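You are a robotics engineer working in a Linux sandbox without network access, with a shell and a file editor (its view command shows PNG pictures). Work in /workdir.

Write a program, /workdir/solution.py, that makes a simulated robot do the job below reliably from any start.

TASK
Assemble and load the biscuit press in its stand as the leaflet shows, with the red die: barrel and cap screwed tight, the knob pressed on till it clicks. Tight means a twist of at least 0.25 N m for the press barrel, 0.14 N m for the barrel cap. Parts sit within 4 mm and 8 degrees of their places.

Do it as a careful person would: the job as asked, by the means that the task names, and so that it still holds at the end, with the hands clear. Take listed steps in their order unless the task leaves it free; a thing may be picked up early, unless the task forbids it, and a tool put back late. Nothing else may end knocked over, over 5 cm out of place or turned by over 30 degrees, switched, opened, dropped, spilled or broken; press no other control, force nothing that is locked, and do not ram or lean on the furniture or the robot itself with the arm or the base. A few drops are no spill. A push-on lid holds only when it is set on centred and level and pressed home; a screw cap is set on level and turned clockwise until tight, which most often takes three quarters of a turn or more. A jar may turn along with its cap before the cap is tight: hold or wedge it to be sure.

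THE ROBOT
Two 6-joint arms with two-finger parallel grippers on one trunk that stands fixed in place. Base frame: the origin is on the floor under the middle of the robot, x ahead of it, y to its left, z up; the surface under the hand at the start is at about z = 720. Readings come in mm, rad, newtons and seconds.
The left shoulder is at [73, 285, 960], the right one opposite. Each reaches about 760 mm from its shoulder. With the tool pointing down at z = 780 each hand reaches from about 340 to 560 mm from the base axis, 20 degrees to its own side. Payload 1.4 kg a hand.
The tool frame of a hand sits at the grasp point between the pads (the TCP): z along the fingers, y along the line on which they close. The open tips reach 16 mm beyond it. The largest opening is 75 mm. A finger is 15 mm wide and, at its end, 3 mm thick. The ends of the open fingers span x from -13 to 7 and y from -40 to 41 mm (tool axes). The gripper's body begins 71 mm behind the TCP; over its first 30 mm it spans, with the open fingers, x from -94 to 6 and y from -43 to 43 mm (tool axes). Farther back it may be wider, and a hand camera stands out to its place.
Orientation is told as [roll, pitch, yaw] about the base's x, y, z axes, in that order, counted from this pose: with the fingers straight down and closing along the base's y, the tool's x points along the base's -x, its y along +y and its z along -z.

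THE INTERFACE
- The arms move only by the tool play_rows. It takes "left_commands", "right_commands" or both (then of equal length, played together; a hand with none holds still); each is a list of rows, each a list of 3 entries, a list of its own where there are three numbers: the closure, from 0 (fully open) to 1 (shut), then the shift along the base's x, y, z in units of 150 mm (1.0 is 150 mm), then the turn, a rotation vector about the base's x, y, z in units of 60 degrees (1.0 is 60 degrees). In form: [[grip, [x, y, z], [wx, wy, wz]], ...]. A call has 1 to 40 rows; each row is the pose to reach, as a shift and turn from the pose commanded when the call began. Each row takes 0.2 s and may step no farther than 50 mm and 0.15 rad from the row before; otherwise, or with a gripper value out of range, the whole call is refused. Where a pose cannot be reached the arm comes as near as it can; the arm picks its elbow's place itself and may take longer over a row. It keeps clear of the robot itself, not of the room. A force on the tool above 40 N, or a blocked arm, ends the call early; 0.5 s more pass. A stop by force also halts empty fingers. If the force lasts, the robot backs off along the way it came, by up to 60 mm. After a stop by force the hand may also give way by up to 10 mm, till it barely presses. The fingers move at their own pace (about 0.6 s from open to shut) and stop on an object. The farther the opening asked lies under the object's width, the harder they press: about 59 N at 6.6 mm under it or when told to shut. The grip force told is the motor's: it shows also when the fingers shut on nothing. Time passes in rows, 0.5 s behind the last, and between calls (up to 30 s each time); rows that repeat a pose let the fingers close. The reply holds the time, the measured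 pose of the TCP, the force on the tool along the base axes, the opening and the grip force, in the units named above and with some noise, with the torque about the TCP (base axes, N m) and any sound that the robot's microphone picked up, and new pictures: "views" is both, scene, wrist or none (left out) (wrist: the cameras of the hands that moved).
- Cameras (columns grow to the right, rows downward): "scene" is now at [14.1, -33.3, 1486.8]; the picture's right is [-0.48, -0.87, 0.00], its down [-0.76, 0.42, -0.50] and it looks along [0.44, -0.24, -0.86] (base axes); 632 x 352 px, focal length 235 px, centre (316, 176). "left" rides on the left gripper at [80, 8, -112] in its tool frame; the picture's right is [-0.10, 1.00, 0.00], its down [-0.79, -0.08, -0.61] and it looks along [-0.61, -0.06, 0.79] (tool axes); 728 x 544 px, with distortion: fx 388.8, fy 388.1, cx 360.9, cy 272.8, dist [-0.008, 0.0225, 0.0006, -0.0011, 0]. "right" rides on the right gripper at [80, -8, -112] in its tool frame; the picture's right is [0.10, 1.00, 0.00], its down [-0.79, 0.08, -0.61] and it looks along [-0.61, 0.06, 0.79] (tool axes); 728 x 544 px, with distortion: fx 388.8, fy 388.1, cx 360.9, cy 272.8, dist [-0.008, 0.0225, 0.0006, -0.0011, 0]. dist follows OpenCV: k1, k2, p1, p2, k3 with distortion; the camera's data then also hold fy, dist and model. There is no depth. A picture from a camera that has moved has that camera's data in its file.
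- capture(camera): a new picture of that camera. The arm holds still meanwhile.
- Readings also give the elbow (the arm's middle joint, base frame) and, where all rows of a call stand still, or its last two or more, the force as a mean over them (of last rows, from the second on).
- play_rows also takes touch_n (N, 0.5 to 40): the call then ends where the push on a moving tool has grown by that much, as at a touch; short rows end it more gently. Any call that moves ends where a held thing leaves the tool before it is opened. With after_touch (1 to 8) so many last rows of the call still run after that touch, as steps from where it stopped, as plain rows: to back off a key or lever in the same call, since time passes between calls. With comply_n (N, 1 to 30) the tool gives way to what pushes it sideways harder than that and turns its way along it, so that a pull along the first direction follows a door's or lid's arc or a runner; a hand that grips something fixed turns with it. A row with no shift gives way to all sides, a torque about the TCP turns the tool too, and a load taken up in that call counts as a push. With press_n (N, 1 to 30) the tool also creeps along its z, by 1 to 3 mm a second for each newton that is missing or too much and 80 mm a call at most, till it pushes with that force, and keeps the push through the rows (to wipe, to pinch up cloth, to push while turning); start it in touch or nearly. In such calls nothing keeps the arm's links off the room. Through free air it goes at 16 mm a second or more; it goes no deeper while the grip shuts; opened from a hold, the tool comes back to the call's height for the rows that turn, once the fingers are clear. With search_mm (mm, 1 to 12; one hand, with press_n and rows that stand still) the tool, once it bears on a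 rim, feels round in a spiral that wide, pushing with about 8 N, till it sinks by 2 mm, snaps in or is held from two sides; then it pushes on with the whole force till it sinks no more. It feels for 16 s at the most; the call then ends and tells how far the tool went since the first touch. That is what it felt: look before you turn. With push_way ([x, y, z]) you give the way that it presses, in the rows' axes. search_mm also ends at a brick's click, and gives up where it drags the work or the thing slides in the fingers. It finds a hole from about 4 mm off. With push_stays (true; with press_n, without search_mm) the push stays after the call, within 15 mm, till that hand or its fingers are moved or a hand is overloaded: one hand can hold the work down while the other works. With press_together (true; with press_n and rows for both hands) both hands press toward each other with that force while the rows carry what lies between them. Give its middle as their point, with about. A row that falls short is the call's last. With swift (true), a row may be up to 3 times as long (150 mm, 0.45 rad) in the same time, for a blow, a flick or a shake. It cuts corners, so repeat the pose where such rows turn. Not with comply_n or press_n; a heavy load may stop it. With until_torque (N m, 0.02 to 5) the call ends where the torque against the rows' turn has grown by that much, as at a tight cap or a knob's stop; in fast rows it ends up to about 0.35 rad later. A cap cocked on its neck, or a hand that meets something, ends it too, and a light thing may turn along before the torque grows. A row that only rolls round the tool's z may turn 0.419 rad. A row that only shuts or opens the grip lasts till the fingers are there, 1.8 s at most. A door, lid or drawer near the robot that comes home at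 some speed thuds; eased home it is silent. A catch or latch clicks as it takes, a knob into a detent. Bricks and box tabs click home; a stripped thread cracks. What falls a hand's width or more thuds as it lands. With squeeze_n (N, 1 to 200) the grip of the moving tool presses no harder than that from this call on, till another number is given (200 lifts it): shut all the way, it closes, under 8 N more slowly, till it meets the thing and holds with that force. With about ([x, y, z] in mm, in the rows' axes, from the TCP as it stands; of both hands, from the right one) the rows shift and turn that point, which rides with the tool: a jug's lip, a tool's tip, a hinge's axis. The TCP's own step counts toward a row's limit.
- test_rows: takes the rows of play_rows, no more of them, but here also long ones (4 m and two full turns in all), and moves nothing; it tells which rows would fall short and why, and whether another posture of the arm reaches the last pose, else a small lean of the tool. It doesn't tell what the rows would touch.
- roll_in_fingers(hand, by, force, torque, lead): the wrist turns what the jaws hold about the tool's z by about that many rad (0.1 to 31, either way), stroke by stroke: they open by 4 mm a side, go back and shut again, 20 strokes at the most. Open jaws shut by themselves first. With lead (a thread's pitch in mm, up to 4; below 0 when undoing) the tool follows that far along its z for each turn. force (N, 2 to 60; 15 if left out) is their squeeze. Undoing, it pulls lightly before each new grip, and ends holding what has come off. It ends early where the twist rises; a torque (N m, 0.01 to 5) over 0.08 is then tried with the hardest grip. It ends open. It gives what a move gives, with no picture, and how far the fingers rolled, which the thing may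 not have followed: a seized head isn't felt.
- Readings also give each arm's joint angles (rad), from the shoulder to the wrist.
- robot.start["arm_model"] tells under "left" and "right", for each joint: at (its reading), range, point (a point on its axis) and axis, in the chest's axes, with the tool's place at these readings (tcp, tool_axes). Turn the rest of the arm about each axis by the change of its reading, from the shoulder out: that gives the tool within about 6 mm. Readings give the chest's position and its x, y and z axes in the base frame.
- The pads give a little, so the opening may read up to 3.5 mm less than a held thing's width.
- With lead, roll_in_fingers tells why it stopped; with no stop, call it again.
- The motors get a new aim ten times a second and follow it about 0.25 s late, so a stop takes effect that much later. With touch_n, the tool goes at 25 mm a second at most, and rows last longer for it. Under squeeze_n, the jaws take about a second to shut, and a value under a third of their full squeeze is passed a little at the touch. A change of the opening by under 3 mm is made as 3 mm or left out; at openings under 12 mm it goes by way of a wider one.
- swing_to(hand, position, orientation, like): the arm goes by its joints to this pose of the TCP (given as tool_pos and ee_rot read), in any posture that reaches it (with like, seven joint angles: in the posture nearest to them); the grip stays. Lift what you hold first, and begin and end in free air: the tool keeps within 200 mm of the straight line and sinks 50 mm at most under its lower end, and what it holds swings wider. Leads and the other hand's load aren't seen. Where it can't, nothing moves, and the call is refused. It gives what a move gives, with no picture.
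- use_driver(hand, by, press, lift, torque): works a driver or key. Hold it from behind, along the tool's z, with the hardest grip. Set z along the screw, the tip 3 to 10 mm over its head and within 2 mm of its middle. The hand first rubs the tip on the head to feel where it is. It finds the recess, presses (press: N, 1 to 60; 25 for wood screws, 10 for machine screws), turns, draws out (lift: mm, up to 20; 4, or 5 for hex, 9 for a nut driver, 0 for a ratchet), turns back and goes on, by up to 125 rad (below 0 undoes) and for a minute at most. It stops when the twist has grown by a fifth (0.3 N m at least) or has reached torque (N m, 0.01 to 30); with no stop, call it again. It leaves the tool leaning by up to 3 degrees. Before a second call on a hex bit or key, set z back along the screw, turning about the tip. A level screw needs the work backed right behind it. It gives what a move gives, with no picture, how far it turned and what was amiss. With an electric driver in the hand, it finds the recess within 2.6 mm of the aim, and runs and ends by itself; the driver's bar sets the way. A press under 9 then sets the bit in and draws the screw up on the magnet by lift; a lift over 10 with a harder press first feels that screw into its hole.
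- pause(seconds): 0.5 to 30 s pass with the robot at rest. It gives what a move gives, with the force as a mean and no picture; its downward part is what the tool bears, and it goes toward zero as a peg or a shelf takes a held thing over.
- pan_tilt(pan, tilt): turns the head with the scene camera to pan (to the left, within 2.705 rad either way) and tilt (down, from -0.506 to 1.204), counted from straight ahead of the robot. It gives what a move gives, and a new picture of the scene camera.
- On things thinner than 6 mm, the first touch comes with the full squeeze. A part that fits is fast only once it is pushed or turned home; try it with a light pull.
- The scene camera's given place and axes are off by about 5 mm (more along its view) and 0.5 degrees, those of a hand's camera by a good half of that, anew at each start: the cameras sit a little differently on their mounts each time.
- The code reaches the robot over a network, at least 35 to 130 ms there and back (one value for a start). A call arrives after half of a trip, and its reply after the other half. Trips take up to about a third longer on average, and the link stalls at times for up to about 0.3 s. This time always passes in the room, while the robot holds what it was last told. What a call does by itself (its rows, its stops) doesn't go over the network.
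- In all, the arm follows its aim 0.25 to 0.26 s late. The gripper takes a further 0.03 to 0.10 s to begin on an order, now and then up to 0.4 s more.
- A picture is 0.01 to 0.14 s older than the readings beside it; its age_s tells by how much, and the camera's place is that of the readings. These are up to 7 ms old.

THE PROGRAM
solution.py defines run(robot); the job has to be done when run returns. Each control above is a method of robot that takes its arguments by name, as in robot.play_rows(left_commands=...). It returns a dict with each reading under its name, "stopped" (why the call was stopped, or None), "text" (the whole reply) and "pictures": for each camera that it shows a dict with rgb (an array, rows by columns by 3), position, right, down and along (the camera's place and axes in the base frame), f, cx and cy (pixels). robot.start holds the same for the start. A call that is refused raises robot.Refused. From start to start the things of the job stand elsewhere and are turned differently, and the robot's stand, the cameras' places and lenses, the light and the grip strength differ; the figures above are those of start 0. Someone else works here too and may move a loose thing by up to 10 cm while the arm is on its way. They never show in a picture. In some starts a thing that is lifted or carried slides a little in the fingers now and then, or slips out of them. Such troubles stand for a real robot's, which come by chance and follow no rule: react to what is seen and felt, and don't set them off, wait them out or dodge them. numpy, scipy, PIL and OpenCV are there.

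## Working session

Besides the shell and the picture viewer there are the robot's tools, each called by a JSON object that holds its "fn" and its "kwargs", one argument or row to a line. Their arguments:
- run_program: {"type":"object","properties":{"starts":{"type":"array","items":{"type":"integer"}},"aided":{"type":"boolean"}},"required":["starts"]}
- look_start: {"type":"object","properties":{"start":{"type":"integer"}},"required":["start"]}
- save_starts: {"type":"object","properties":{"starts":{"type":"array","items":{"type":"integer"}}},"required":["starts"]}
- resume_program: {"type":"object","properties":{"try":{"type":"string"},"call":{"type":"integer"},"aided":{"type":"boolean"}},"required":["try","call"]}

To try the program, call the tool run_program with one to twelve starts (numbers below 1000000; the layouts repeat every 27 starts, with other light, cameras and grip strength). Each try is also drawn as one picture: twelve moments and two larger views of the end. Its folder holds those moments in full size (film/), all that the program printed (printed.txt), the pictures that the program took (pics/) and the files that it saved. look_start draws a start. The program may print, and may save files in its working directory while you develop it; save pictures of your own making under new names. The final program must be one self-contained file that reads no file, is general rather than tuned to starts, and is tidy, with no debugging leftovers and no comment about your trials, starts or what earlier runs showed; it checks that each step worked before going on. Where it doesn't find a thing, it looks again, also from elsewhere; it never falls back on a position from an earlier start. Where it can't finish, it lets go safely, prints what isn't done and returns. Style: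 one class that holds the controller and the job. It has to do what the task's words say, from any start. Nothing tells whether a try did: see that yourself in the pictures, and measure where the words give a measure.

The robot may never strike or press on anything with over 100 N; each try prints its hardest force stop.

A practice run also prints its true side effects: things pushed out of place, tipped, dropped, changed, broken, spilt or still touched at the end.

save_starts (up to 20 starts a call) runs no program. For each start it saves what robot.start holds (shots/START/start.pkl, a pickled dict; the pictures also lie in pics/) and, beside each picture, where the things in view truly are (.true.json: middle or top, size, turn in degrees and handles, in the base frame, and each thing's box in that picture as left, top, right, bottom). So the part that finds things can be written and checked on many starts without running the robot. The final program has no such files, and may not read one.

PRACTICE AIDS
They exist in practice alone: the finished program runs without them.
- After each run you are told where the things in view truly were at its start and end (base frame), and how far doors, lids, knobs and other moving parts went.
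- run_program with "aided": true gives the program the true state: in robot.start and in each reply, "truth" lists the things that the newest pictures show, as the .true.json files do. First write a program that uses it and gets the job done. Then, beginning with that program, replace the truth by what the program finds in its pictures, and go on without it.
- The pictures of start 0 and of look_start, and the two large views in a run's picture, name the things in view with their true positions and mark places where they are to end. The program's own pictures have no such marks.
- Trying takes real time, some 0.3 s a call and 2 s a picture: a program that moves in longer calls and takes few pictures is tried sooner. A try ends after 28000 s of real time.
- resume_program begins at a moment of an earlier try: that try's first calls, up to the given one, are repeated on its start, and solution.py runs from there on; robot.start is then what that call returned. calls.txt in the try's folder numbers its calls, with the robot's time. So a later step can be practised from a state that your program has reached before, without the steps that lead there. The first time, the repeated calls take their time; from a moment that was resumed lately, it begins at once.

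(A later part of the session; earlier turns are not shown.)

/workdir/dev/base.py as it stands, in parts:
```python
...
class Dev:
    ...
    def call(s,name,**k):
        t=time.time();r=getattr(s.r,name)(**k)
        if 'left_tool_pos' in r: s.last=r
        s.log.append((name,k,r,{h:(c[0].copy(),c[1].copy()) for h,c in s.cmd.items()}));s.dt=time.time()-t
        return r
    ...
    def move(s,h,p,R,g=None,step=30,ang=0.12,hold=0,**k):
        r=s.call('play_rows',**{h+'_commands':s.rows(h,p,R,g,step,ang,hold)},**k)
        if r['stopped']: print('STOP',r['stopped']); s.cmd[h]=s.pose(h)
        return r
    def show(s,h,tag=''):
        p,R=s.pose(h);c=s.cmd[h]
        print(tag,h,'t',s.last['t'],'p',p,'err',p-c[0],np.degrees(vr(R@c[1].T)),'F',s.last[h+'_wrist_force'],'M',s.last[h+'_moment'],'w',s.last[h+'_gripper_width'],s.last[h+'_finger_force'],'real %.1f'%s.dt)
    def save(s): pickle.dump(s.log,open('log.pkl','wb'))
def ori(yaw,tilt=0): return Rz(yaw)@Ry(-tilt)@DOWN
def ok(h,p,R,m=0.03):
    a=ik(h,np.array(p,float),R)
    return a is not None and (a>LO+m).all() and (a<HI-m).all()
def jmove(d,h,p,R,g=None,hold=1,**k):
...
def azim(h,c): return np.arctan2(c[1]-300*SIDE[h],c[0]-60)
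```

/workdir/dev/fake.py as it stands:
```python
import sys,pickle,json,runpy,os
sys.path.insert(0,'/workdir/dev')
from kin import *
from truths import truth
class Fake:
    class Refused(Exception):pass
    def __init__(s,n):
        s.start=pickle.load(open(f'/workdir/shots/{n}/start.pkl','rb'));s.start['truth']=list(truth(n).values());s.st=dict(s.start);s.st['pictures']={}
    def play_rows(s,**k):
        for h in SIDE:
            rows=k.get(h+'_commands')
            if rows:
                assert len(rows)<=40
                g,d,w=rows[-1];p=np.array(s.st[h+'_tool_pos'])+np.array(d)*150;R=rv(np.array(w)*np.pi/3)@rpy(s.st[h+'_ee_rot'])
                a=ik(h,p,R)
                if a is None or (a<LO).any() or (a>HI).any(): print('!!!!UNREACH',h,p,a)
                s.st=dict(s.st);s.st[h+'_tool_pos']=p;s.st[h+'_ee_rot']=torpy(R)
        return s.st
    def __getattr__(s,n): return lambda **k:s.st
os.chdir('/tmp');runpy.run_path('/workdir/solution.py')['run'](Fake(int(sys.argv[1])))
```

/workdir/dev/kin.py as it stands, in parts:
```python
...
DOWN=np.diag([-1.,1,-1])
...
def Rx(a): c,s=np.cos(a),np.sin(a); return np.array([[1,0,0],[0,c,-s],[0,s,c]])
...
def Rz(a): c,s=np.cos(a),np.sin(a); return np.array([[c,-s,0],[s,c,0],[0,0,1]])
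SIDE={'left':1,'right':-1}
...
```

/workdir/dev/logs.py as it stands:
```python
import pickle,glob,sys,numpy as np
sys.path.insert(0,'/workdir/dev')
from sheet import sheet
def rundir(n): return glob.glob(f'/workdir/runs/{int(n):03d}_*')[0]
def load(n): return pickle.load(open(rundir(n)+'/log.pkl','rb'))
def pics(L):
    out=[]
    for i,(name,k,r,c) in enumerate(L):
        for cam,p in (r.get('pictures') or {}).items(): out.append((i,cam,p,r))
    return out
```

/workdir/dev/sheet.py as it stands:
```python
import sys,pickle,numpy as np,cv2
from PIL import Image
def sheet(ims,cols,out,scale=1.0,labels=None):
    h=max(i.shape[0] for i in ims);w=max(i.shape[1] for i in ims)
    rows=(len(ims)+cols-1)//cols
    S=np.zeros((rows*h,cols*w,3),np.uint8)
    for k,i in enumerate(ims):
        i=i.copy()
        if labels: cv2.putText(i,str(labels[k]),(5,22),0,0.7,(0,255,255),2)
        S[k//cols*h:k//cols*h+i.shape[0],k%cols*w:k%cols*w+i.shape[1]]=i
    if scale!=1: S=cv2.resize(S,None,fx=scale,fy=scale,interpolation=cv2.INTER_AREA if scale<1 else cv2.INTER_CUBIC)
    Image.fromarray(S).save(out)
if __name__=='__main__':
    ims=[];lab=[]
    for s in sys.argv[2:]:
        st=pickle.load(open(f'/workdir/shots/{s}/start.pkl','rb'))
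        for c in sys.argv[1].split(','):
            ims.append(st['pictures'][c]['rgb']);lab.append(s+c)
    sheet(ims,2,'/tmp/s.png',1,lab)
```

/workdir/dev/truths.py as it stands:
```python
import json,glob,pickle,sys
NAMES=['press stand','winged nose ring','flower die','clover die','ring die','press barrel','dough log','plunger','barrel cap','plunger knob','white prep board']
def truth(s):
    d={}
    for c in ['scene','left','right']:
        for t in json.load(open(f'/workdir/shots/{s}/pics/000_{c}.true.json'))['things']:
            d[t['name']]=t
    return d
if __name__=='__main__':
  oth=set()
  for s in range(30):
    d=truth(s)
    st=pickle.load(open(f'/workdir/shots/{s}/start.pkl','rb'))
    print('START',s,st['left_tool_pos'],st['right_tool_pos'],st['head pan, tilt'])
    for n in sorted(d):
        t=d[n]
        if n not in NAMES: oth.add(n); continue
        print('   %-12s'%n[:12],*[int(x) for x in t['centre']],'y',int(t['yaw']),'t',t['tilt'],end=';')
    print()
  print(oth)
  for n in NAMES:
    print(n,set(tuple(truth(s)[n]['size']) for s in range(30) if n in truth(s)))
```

{"fn": "run_program", "kwargs": {
  "starts": [18],
  "aided": true
}}

```text
start 18: the program ran to its end; ended at 181 s after 86 calls; force stops 0; side effects: none; picture: runs/006_start18/film.png
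truly, at the start (base frame, mm): press stand middle [477.0, -75.0, 744.0], turned -120.0 degrees; winged nose ring middle [412.0, 346.0, 742.0], turned -166.0 degrees; flower die middle [372.0, 216.0, 734.0], turned 43.0 degrees; dough log middle [466.0, -291.0, 765.0], turned -77.0 degrees; plunger middle [539.0, -341.0, 763.0], turned -82.0 degrees; press barrel middle [483.0, 97.0, 757.0], turned 173.0 degrees; barrel cap middle [364.0, 132.0, 739.0], turned 94.0 degrees; plunger knob middle [357.0, -251.0, 744.0], turned 128.0 degrees; white prep board middle [468.0, 2.0, 725.0], turned -91.0 degrees; clover die middle [479.0, 266.0, 734.0], turned -91.0 degrees; ring die middle [559.0, 240.0, 734.0], turned -91.0 degrees
truly, at the end (base frame, mm): press stand middle [477.0, -75.0, 744.0], turned -120.0 degrees; winged nose ring middle [412.0, 346.0, 742.0], turned -169.0 degrees; flower die middle [405.0, 101.0, 734.0], turned -127.0 degrees; dough log middle [466.0, -291.0, 765.0], turned -77.0 degrees; plunger middle [539.0, -336.0, 763.0], turned -82.0 degrees; press barrel middle [491.0, 147.0, 757.0], turned 79.0 degrees; barrel cap middle [393.0, 45.0, 739.0], turned 93.0 degrees; plunger knob middle [359.0, -250.0, 744.0], turned 129.0 degrees; sugared doughnut middle [570.0, -571.0, 888.0]; sugared doughnut middle [478.0, -569.0, 888.0]; pasta roller crank middle [803.0, -245.0, 928.0], turned to -0.0 degrees (shut 0.0, open 360.0); clover die middle [479.0, 266.0, 734.0], turned -91.0 degrees; doughnut tray middle [525.0, -630.0, 878.0], turned -90.0 degrees; cooking apple middle [535.0, -517.0, 666.0], turned 2.0 degrees; ring die middle [559.0, 240.0, 734.0], turned -91.0 degrees; cooking apple middle [421.0, -524.0, 666.0], turned -8.0 degrees
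truly, parts that move: pasta roller crank turns from 0 (shut) to 360 (open) degrees: -0 at the start, -0 to -0 on the way, -0 at the end; cooking apple basket slides from 0 (shut) to 250 (open) mm: 0 at the start, 0 to 0 on the way, 0 at the end
.7 0.9 1.3] [0.   0.   0.04] F [0.7, -0.2, -0.9] M [0.02, 0.01, 0.01] w 57.5 16.3 real 4.5

winged nose ring up left t 20.2 p [411.8 346.2 867.7] err [-0.2  0.2 -4.3] [ 0.01  0.42 -0.08] F [-0.3, -0.5, -1.6] M [-0.03, -0.06, 0.01] w 57.5 16.2 real 3.9
barrel cap down left t 47.9 p [365.1 130.5 751.2] err [ 1.1 -1.5  1.2] [-0.06 -0.1   0.28] F [-0.4, 0.5, 0.8] M [-0.01, 0.03, 0.04] w 74.9 0.1 real 1.8
barrel cap grip left t 54.2 p [364.6 131.4 749.8] err [ 0.6 -0.6 -0.2] [ 0.1  -0.06  0.05] F [-1.0, -0.9, -0.5] M [0.01, -0.02, -0.01] w 0.0 0.1 real 5.1
0
right_joint angles: [-0.115, 0.061, 0.0, 1.895, 1.189, 1.566, -0.122]
right_elbow: [96.1, -303.9, 1224.1]
left joints allow a turn about the tool's z of: [2.094, -2.094]
chest position: [0.1, -0.0, 959.9]
chest axes: [[1.0, 0.0, 0.0], [0.0, 1.0, 0.0], [0.0, 0.0, 1.0]]
head pan, tilt: [0.122, 1.08]
barrel cap up left t 56.2 p [364.3 132.6 867.5] err [ 0.3  0.6 -2.5] [0.21 0.15 0.05] F [0.1, -0.3, -1.3] M [0.02, -0.02, 0.03] w 0.0 0.1 real 2.3
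flower die down left t 82.2 p [374.3 215.6 750.9] err [ 2.3 -0.4  2.9] [ 0.14 -0.16 -0.06] F [-0.2, 0.1, 0.2] M [0.04, 0.02, 0.01] w 74.4 0.1 real 1.6
flower die grip left t 86.1 p [372.8 215.8 749.1] err [ 0.8 -0.2  1.1] [ 0.17 -0.04  0.06] F [-0.8, 0.2, 0.5] M [-0.06, 0.0, -0.02] w 46.3 16.6 real 4.7

flower die up left t 88.1 p [372.1 216.3 864.1] err [ 0.1  0.3 -3.9] [0.24 0.23 0.06] F [0.1, 0.5, -1.0] M [-0.02, -0.02, 0.01] w 46.3 15.9 real 2.9
STOP stopped in row 6 (left hand): the held thing left the tool; the commanded pose is now the measured one
plunger knob down right t 116.3 p [ 356.2 -251.   758.8] err [-0.8  0.   1.8] [0.51 0.08 0.03] F [-1.4, 0.0, 0.1] M [0.03, -0.01, 0.02] w 74.9 0.1 real 1.6
plunger knob grip right t 120.9 p [ 354.4 -251.3  756.7] err [-2.6 -0.3 -0.3] [0.48 0.25 0.14] F [0.0, -0.9, 0.5] M [0.01, -0.02, -0.02] w 35.1 16.3 real 5.7

plunger knob up right t 122.8 p [ 356.4 -248.1  873. ] err [-0.6  2.9 -4. ] [0.42 0.59 0.25] F [-0.6, -1.0, -1.3] M [0.04, -0.02, 0.02] w 35.1 16.7 real 2.9
plunger down right t 149.2 p [ 540.3 -340.4  792. ] err [1.3 0.6 2. ] [ 0.37 -0.2   0.41] F [5.6, 0.2, -0.7] M [-0.01, 0.05, -0.04] w 74.9 0.1 real 1.7
plunger grip right t 155.6 p [ 538.9 -339.5  788.5] err [-0.1  1.5 -1.5] [0.39 0.02 0.29] F [0.0, -0.3, 0.0] M [0.01, -0.01, -0.01] w 8.8 32.0 real 5.4

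plunger up right t 157.6 p [ 535.1 -338.9  898. ] err [ -3.9   2.1 -12. ] [0.47 1.   0.29] F [-0.2, 0.1, -1.5] M [-0.02, -0.01, -0.02] w 8.8 32.5 real 2.7
```

```bash
cd /workdir; python3 - <<'E'
import sys;sys.path.insert(0,'dev')
from logs import *
P=pics(load(6))[3:]
print([(p[0],p[1][0]) for p in P])
sheet([p[2]['rgb'][::-1,::-1] for p in P[:3]],2,'/tmp/s.png',1,[p[0] for p in P[:3]])
E
```

```text
[(2, 'l'), (3, 'l'), (4, 'l'), (7, 'l'), (8, 'l'), (9, 'l'), (10, 'l'), (12, 'r'), (13, 'r'), (15, 'r'), (23, 'l'), (24, 'l'), (25, 'l'), (26, 'l'), (28, 'r'), (29, 'r'), (31, 'r'), (39, 'l'), (40, 'l'), (41, 'l'), (42, 'l'), (44, 'r'), (45, 'r'), (47, 'r'), (56, 'r'), (57, 'r'), (58, 'r'), (59, 'r'), (61, 'l'), (62, 'l'), (64, 'l'), (72, 'r'), (73, 'r'), (74, 'r'), (75, 'r'), (77, 'l'), (78, 'l'), (80, 'l')]
```

View /tmp/s.png

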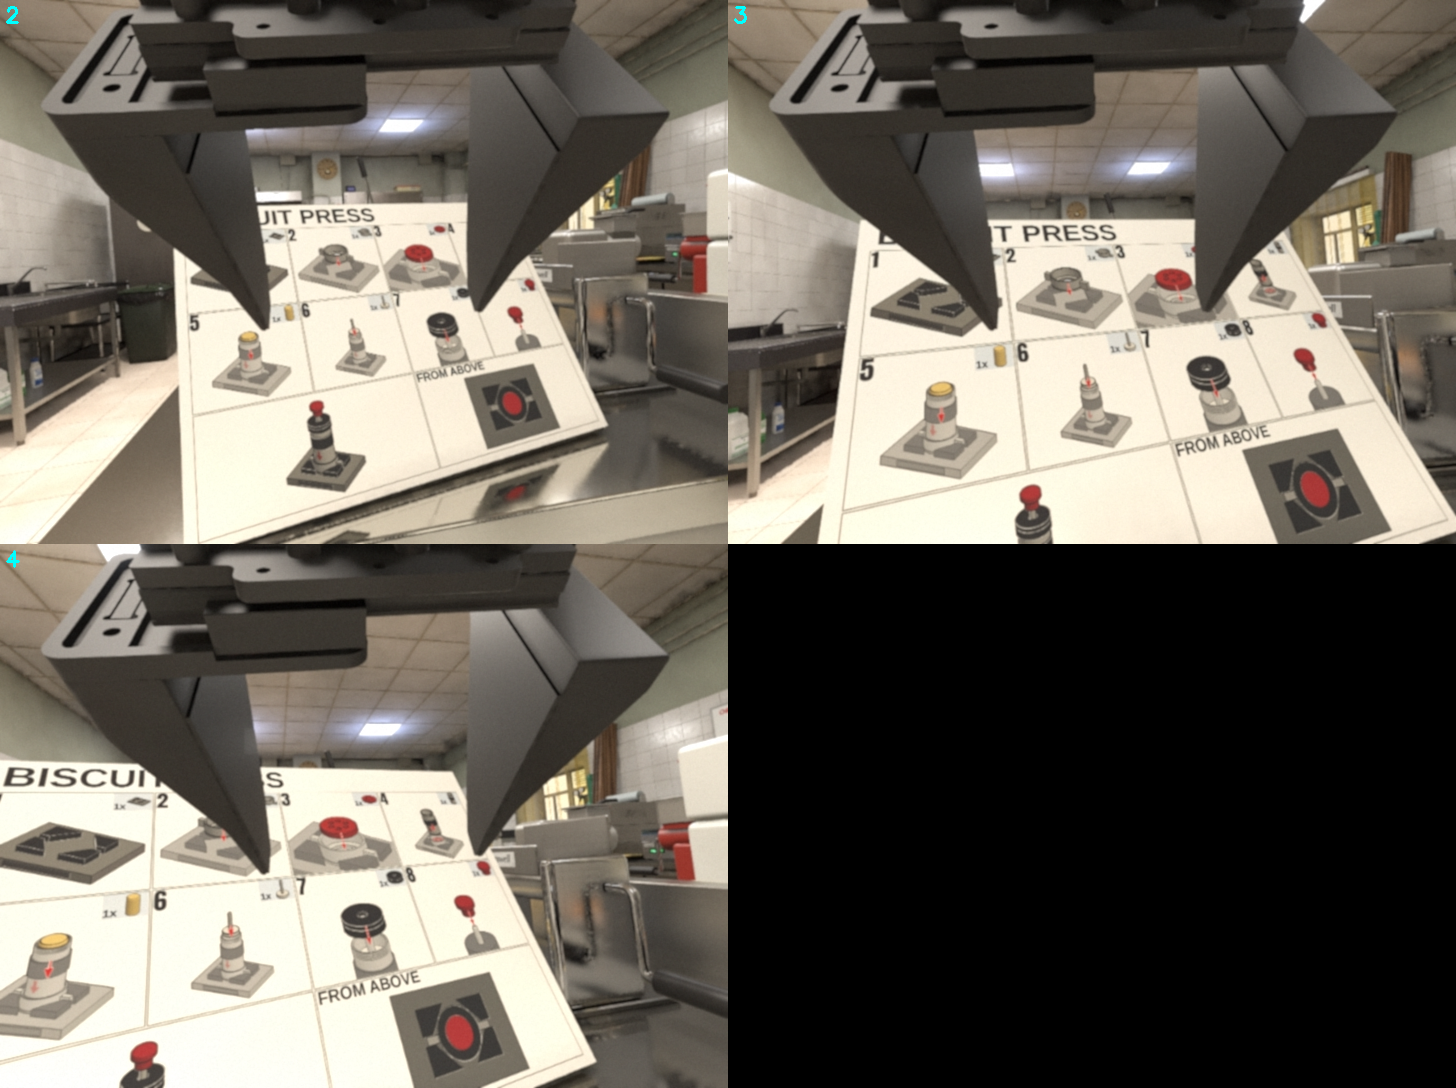

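```bash
cd /workdir; python3 - <<'E'
import sys;sys.path.insert(0,'dev')
from logs import *
P={p[0]:p for p in pics(load(6))[3:]}
ks=[8,9,10,12,13,15,40,41,44,57,58,61,62,73,74,77,78,80]
sheet([P[k][2]['rgb'][::-1,::-1][110:480,130:600] for k in ks[:9]],3,'/tmp/s.png',1,ks[:9])
sheet([P[k][2]['rgb'][::-1,::-1][110:480,130:600] for k in ks[9:]],3,'/tmp/s2.png',1,ks[9:])
E
```

```text
(no output)
```

View /tmp/s.png

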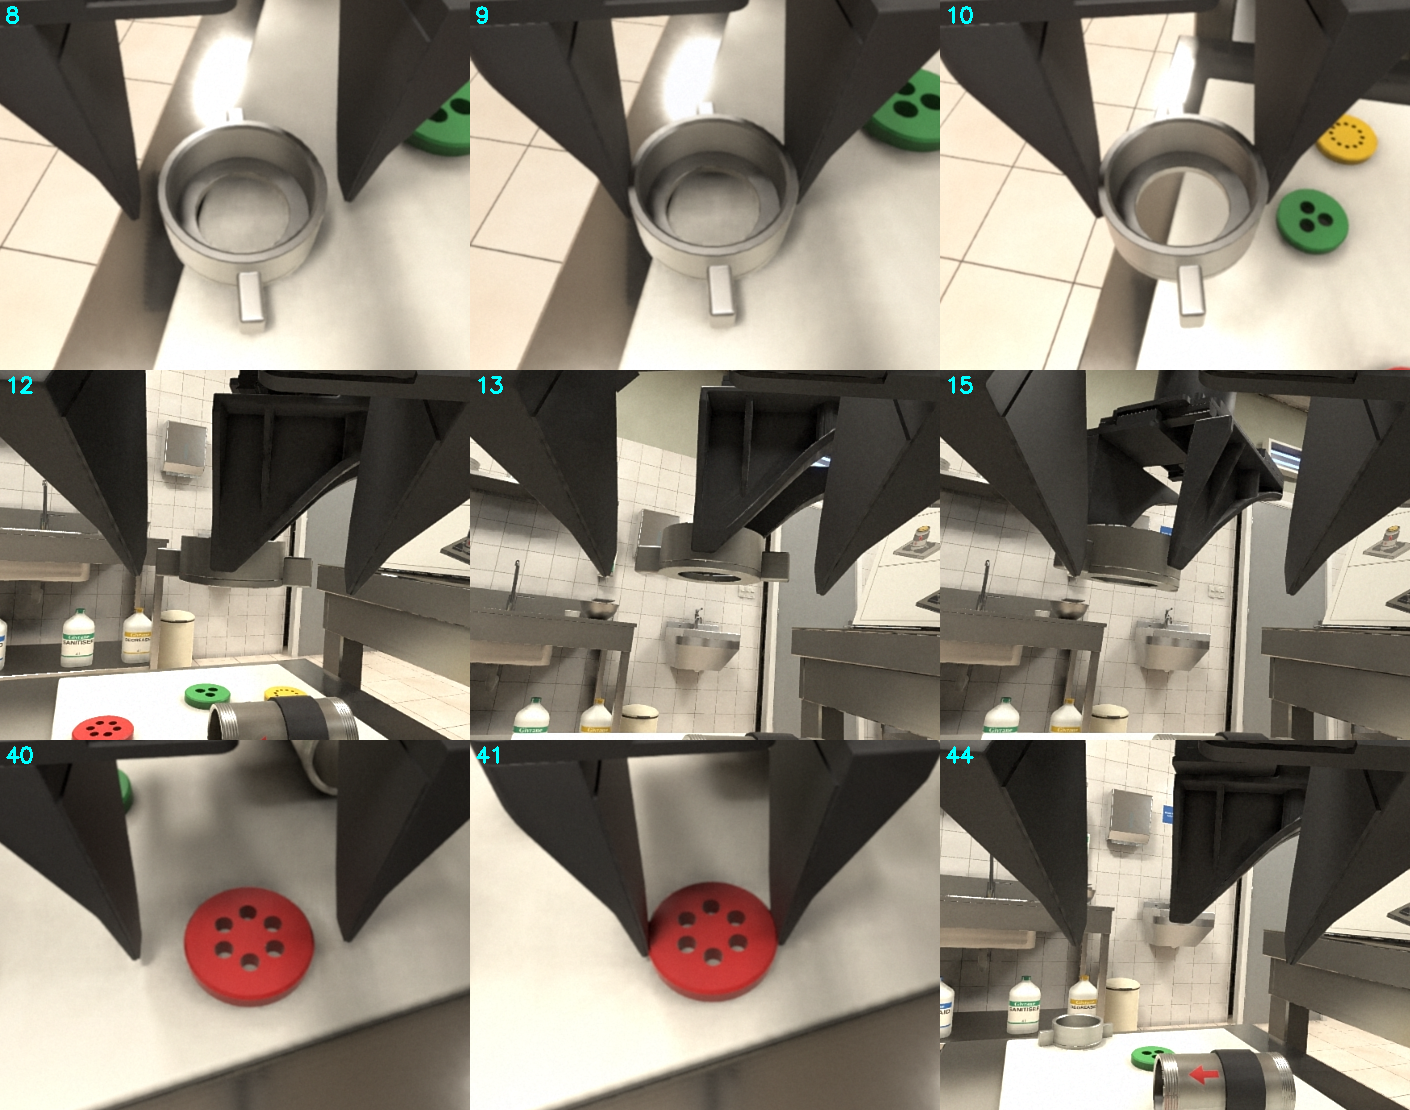

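View /tmp/s2.png

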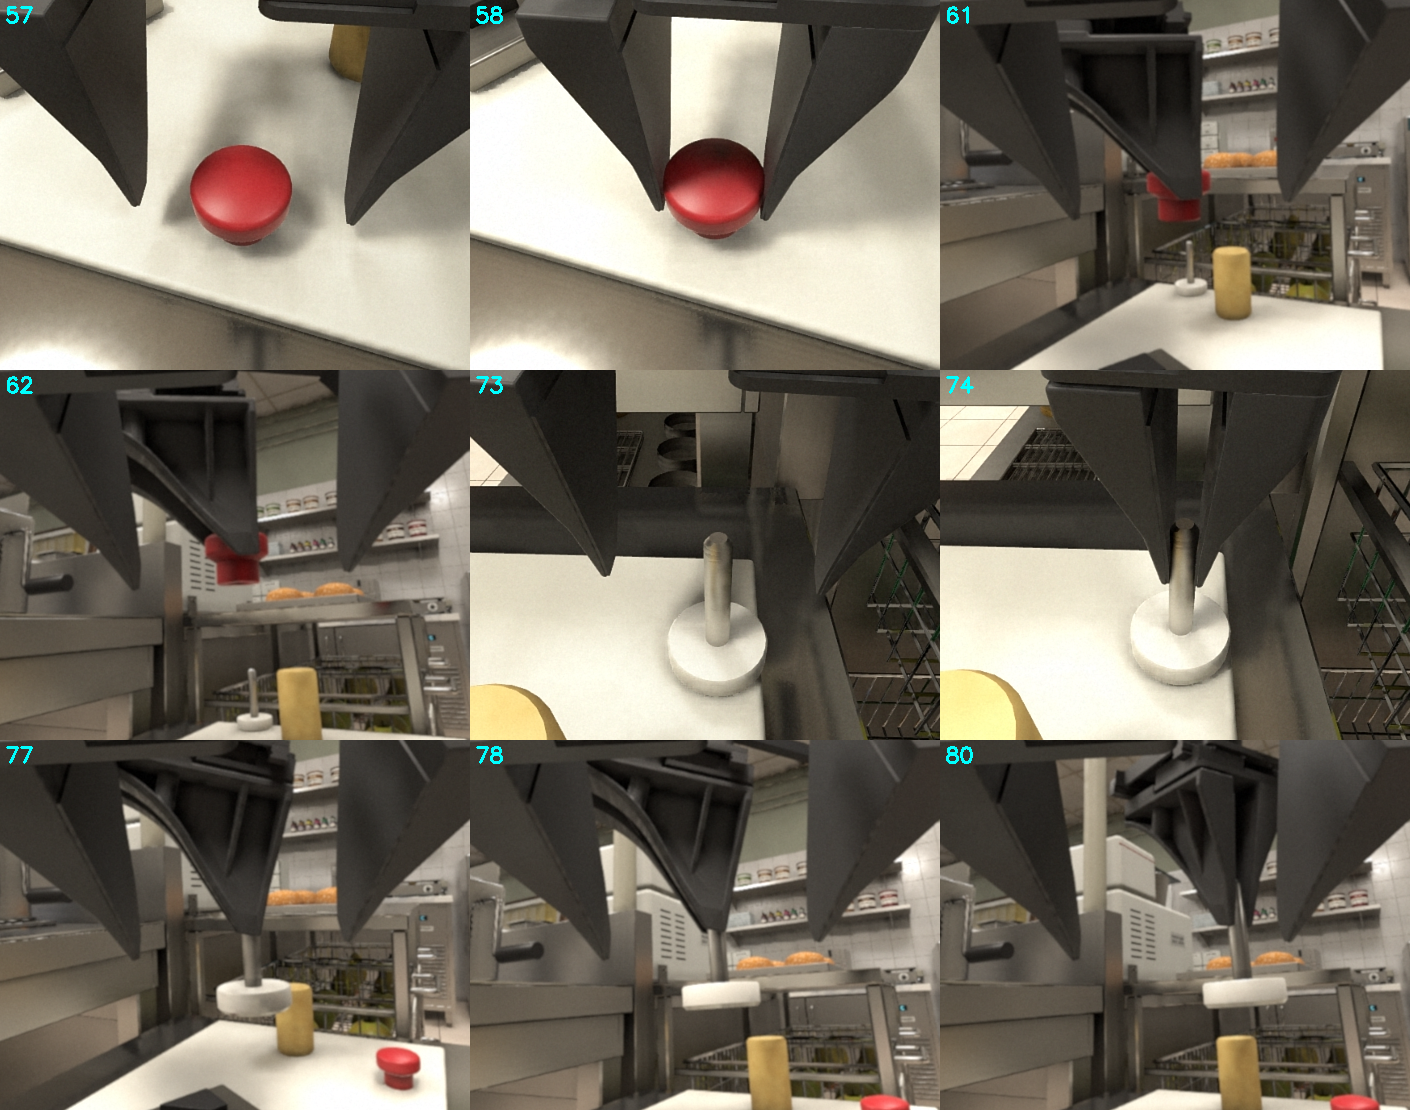

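```bash
cd /workdir
python3 - <<'E'
import sys;sys.path.insert(0,'dev')
from logs import *
import cv2
P={p[0]:p for p in pics(load(4))[3:]};Q={p[0]:p for p in pics(load(6))[3:]}
def z(p,x,y,w=180,h=130,f=4):
    im=p[2]['rgb'][y:y+h,x:x+w];im=(255*(im/255.)**0.7).astype(np.uint8);return cv2.resize(im,None,fx=f,fy=f,interpolation=cv2.INTER_CUBIC)[::-1,::-1]
sheet([z(P[21],520,160,210,210,3.4),z(P[5],260,5,370,290,1.95),z(P[49],250,90),z(Q[13],275,195),z(P[18],300,140),z(P[28],330,60,180,160,4)],2,'/tmp/s.png')
E
```

```text
(no output)
```

View /tmp/s.png

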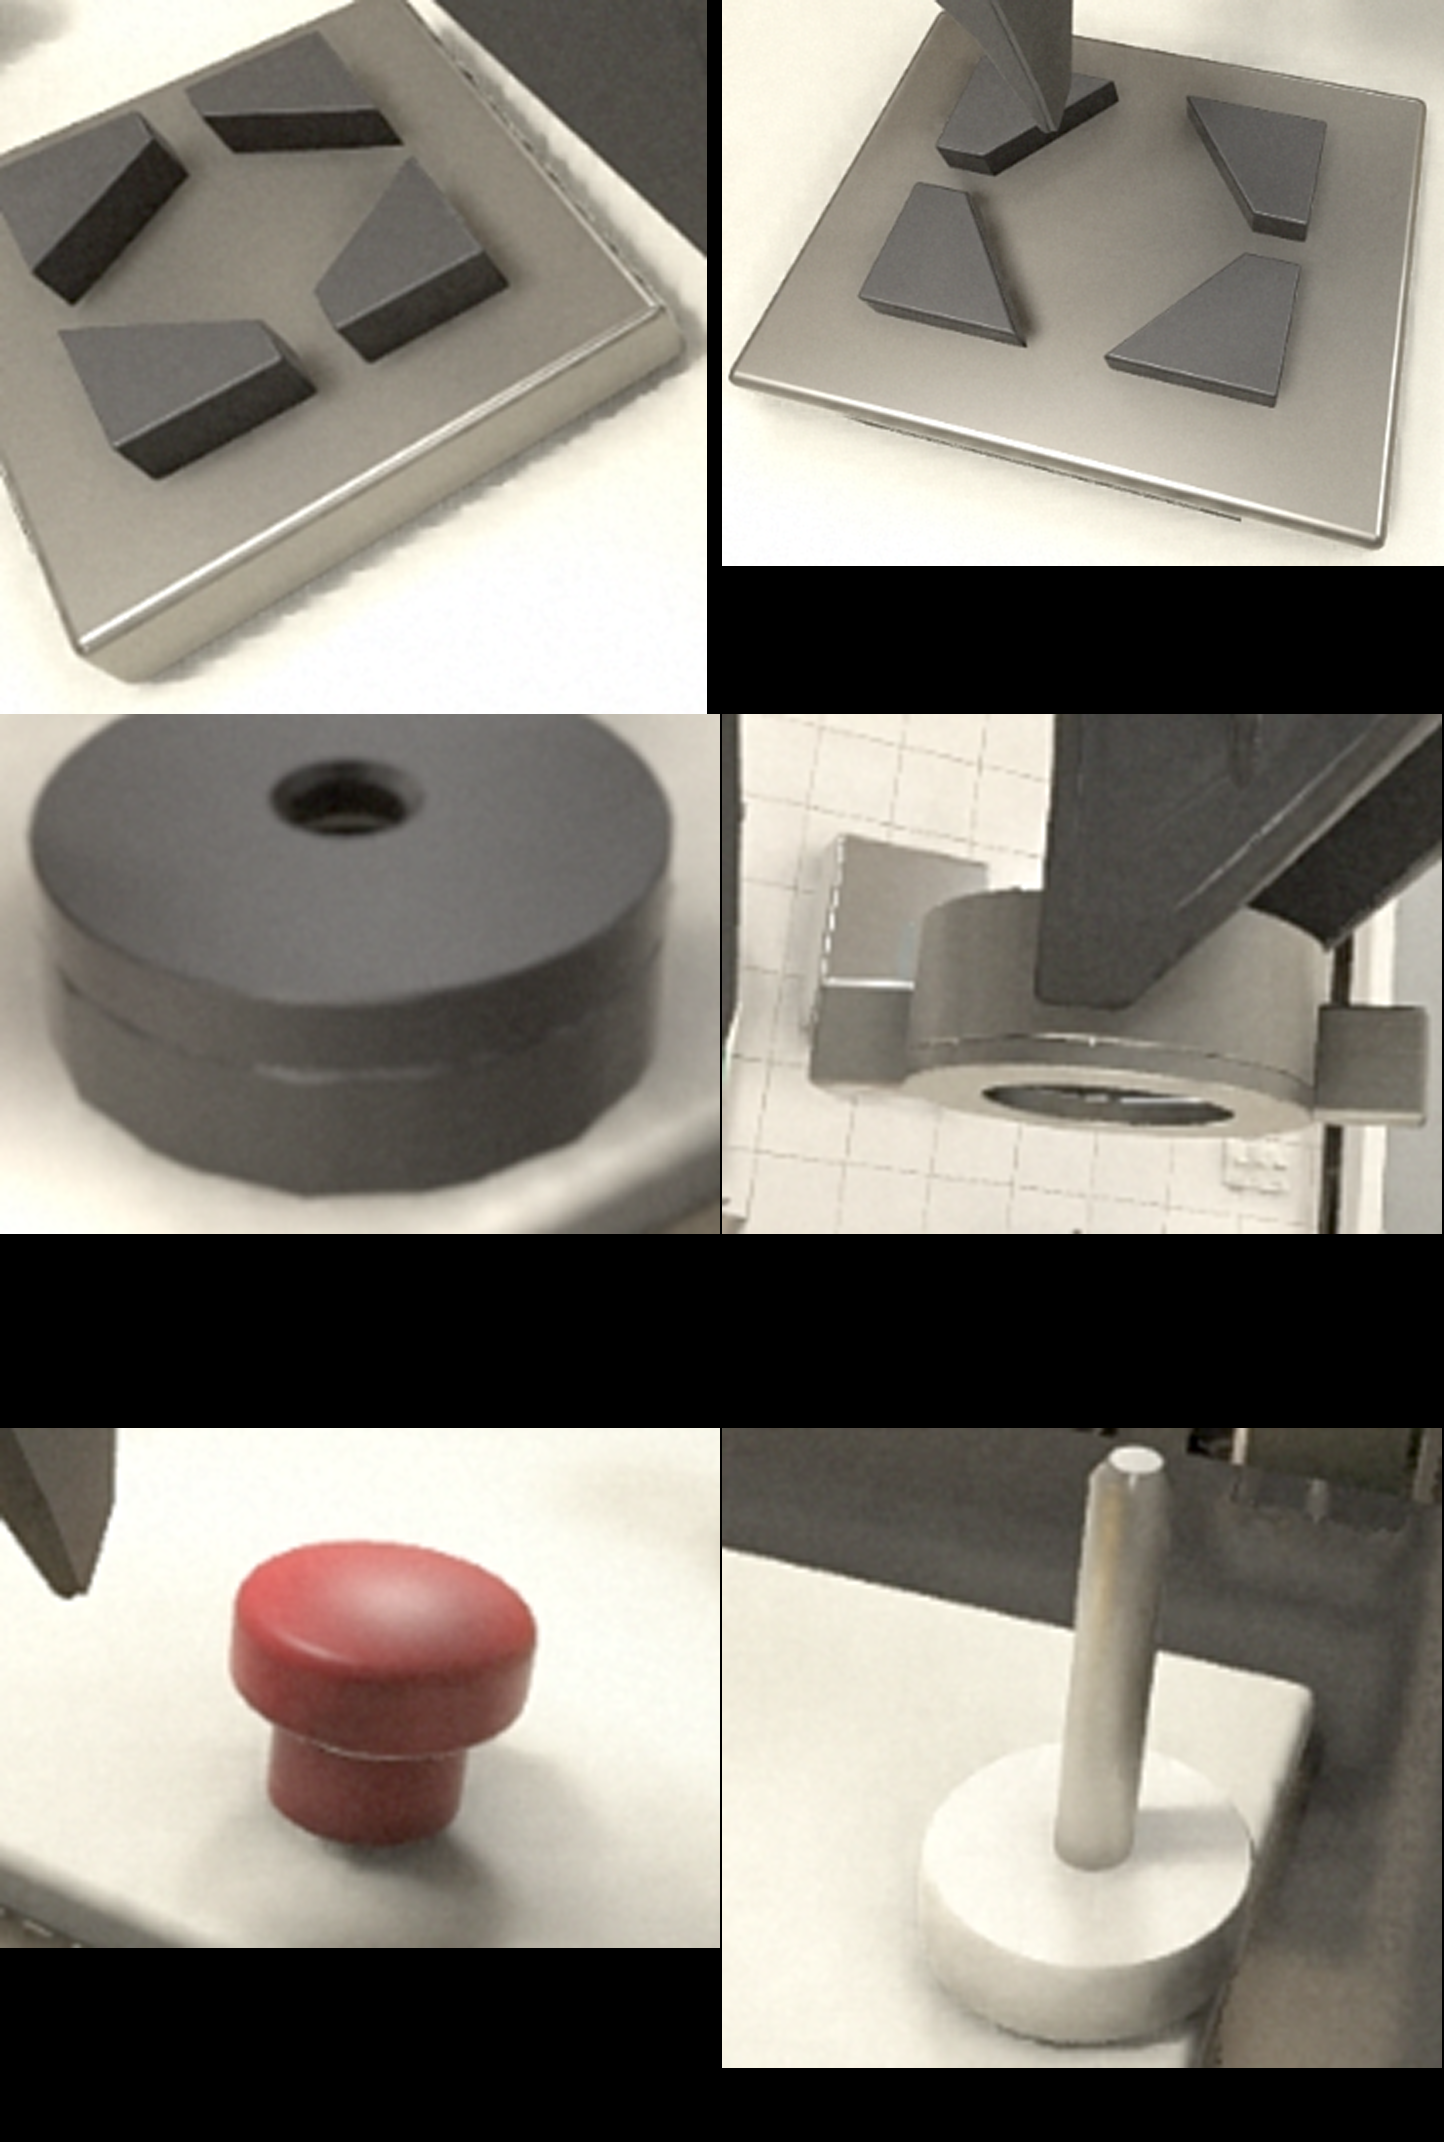

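```bash
cd /workdir; cat > solution.py <<'E'
import sys
sys.path.insert(0,'/workdir/dev')
from base import *
def run(robot):
    d=Dev(robot);rng=np.random.default_rng(int(abs(robot.start['left_tool_pos'][0])*10))
    try:
        T={t['name']:t for t in robot.start['truth']}
        S=np.array(T['press stand']['centre'])
        for h,o in [('left','right'),('right','left')]:
            s=SIDE[h]
            jmove(d,o,[250,-350*s,970],ori(-0.2*s))
            n=0
            while n<20:
                tilt=rng.uniform(-0.05,0.7);ro=rng.uniform(-1.7,1.7);side=rng.normal()*0.15
                tgt=S+rng.normal(size=3)*[35,35,0]
                R=ori(azim(h,S),tilt)@Rx(side)@Rz(ro)
                ray=R@np.array([-0.45,0,0.89]);dist=rng.uniform(190,340)
                p=tgt-ray*dist-R@[80,0,-111]
                cam=tgt-ray*dist
                if not ok(h,p,R,0.06) or p[2]<835 or cam[2]<870 or p[0]<250 or p[1]*s<-130: continue
                if (p+R@[-94,0,-71])[2]<850: continue
                jmove(d,h,p,R,hold=2,views='wrist');d.show(h);n+=1
            B=np.array(T['white prep board']['centre'])
            p=np.array([B[0]-70,B[1]+s*130,830]);R=ori(azim(h,p))
            jmove(d,h,p+[0,0,40],R)
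            for g in [0,0.25,0.5,0.75,1]:
                d.move(h,p,R,g=g,hold=4,views='wrist')
            d.move(h,p+[0,0,60],R,g=0,hold=3)
        jmove(d,'right',[250,-350,970],ori(-0.2))
        d.call('pan_tilt',pan=0,tilt=1.0)
    finally: d.save()
E
for s in 9 3 24; do python3 dev/fake.py $s 2>&1 | grep -E 'UNREACH|Error'; done
```

```text
(no output)
```

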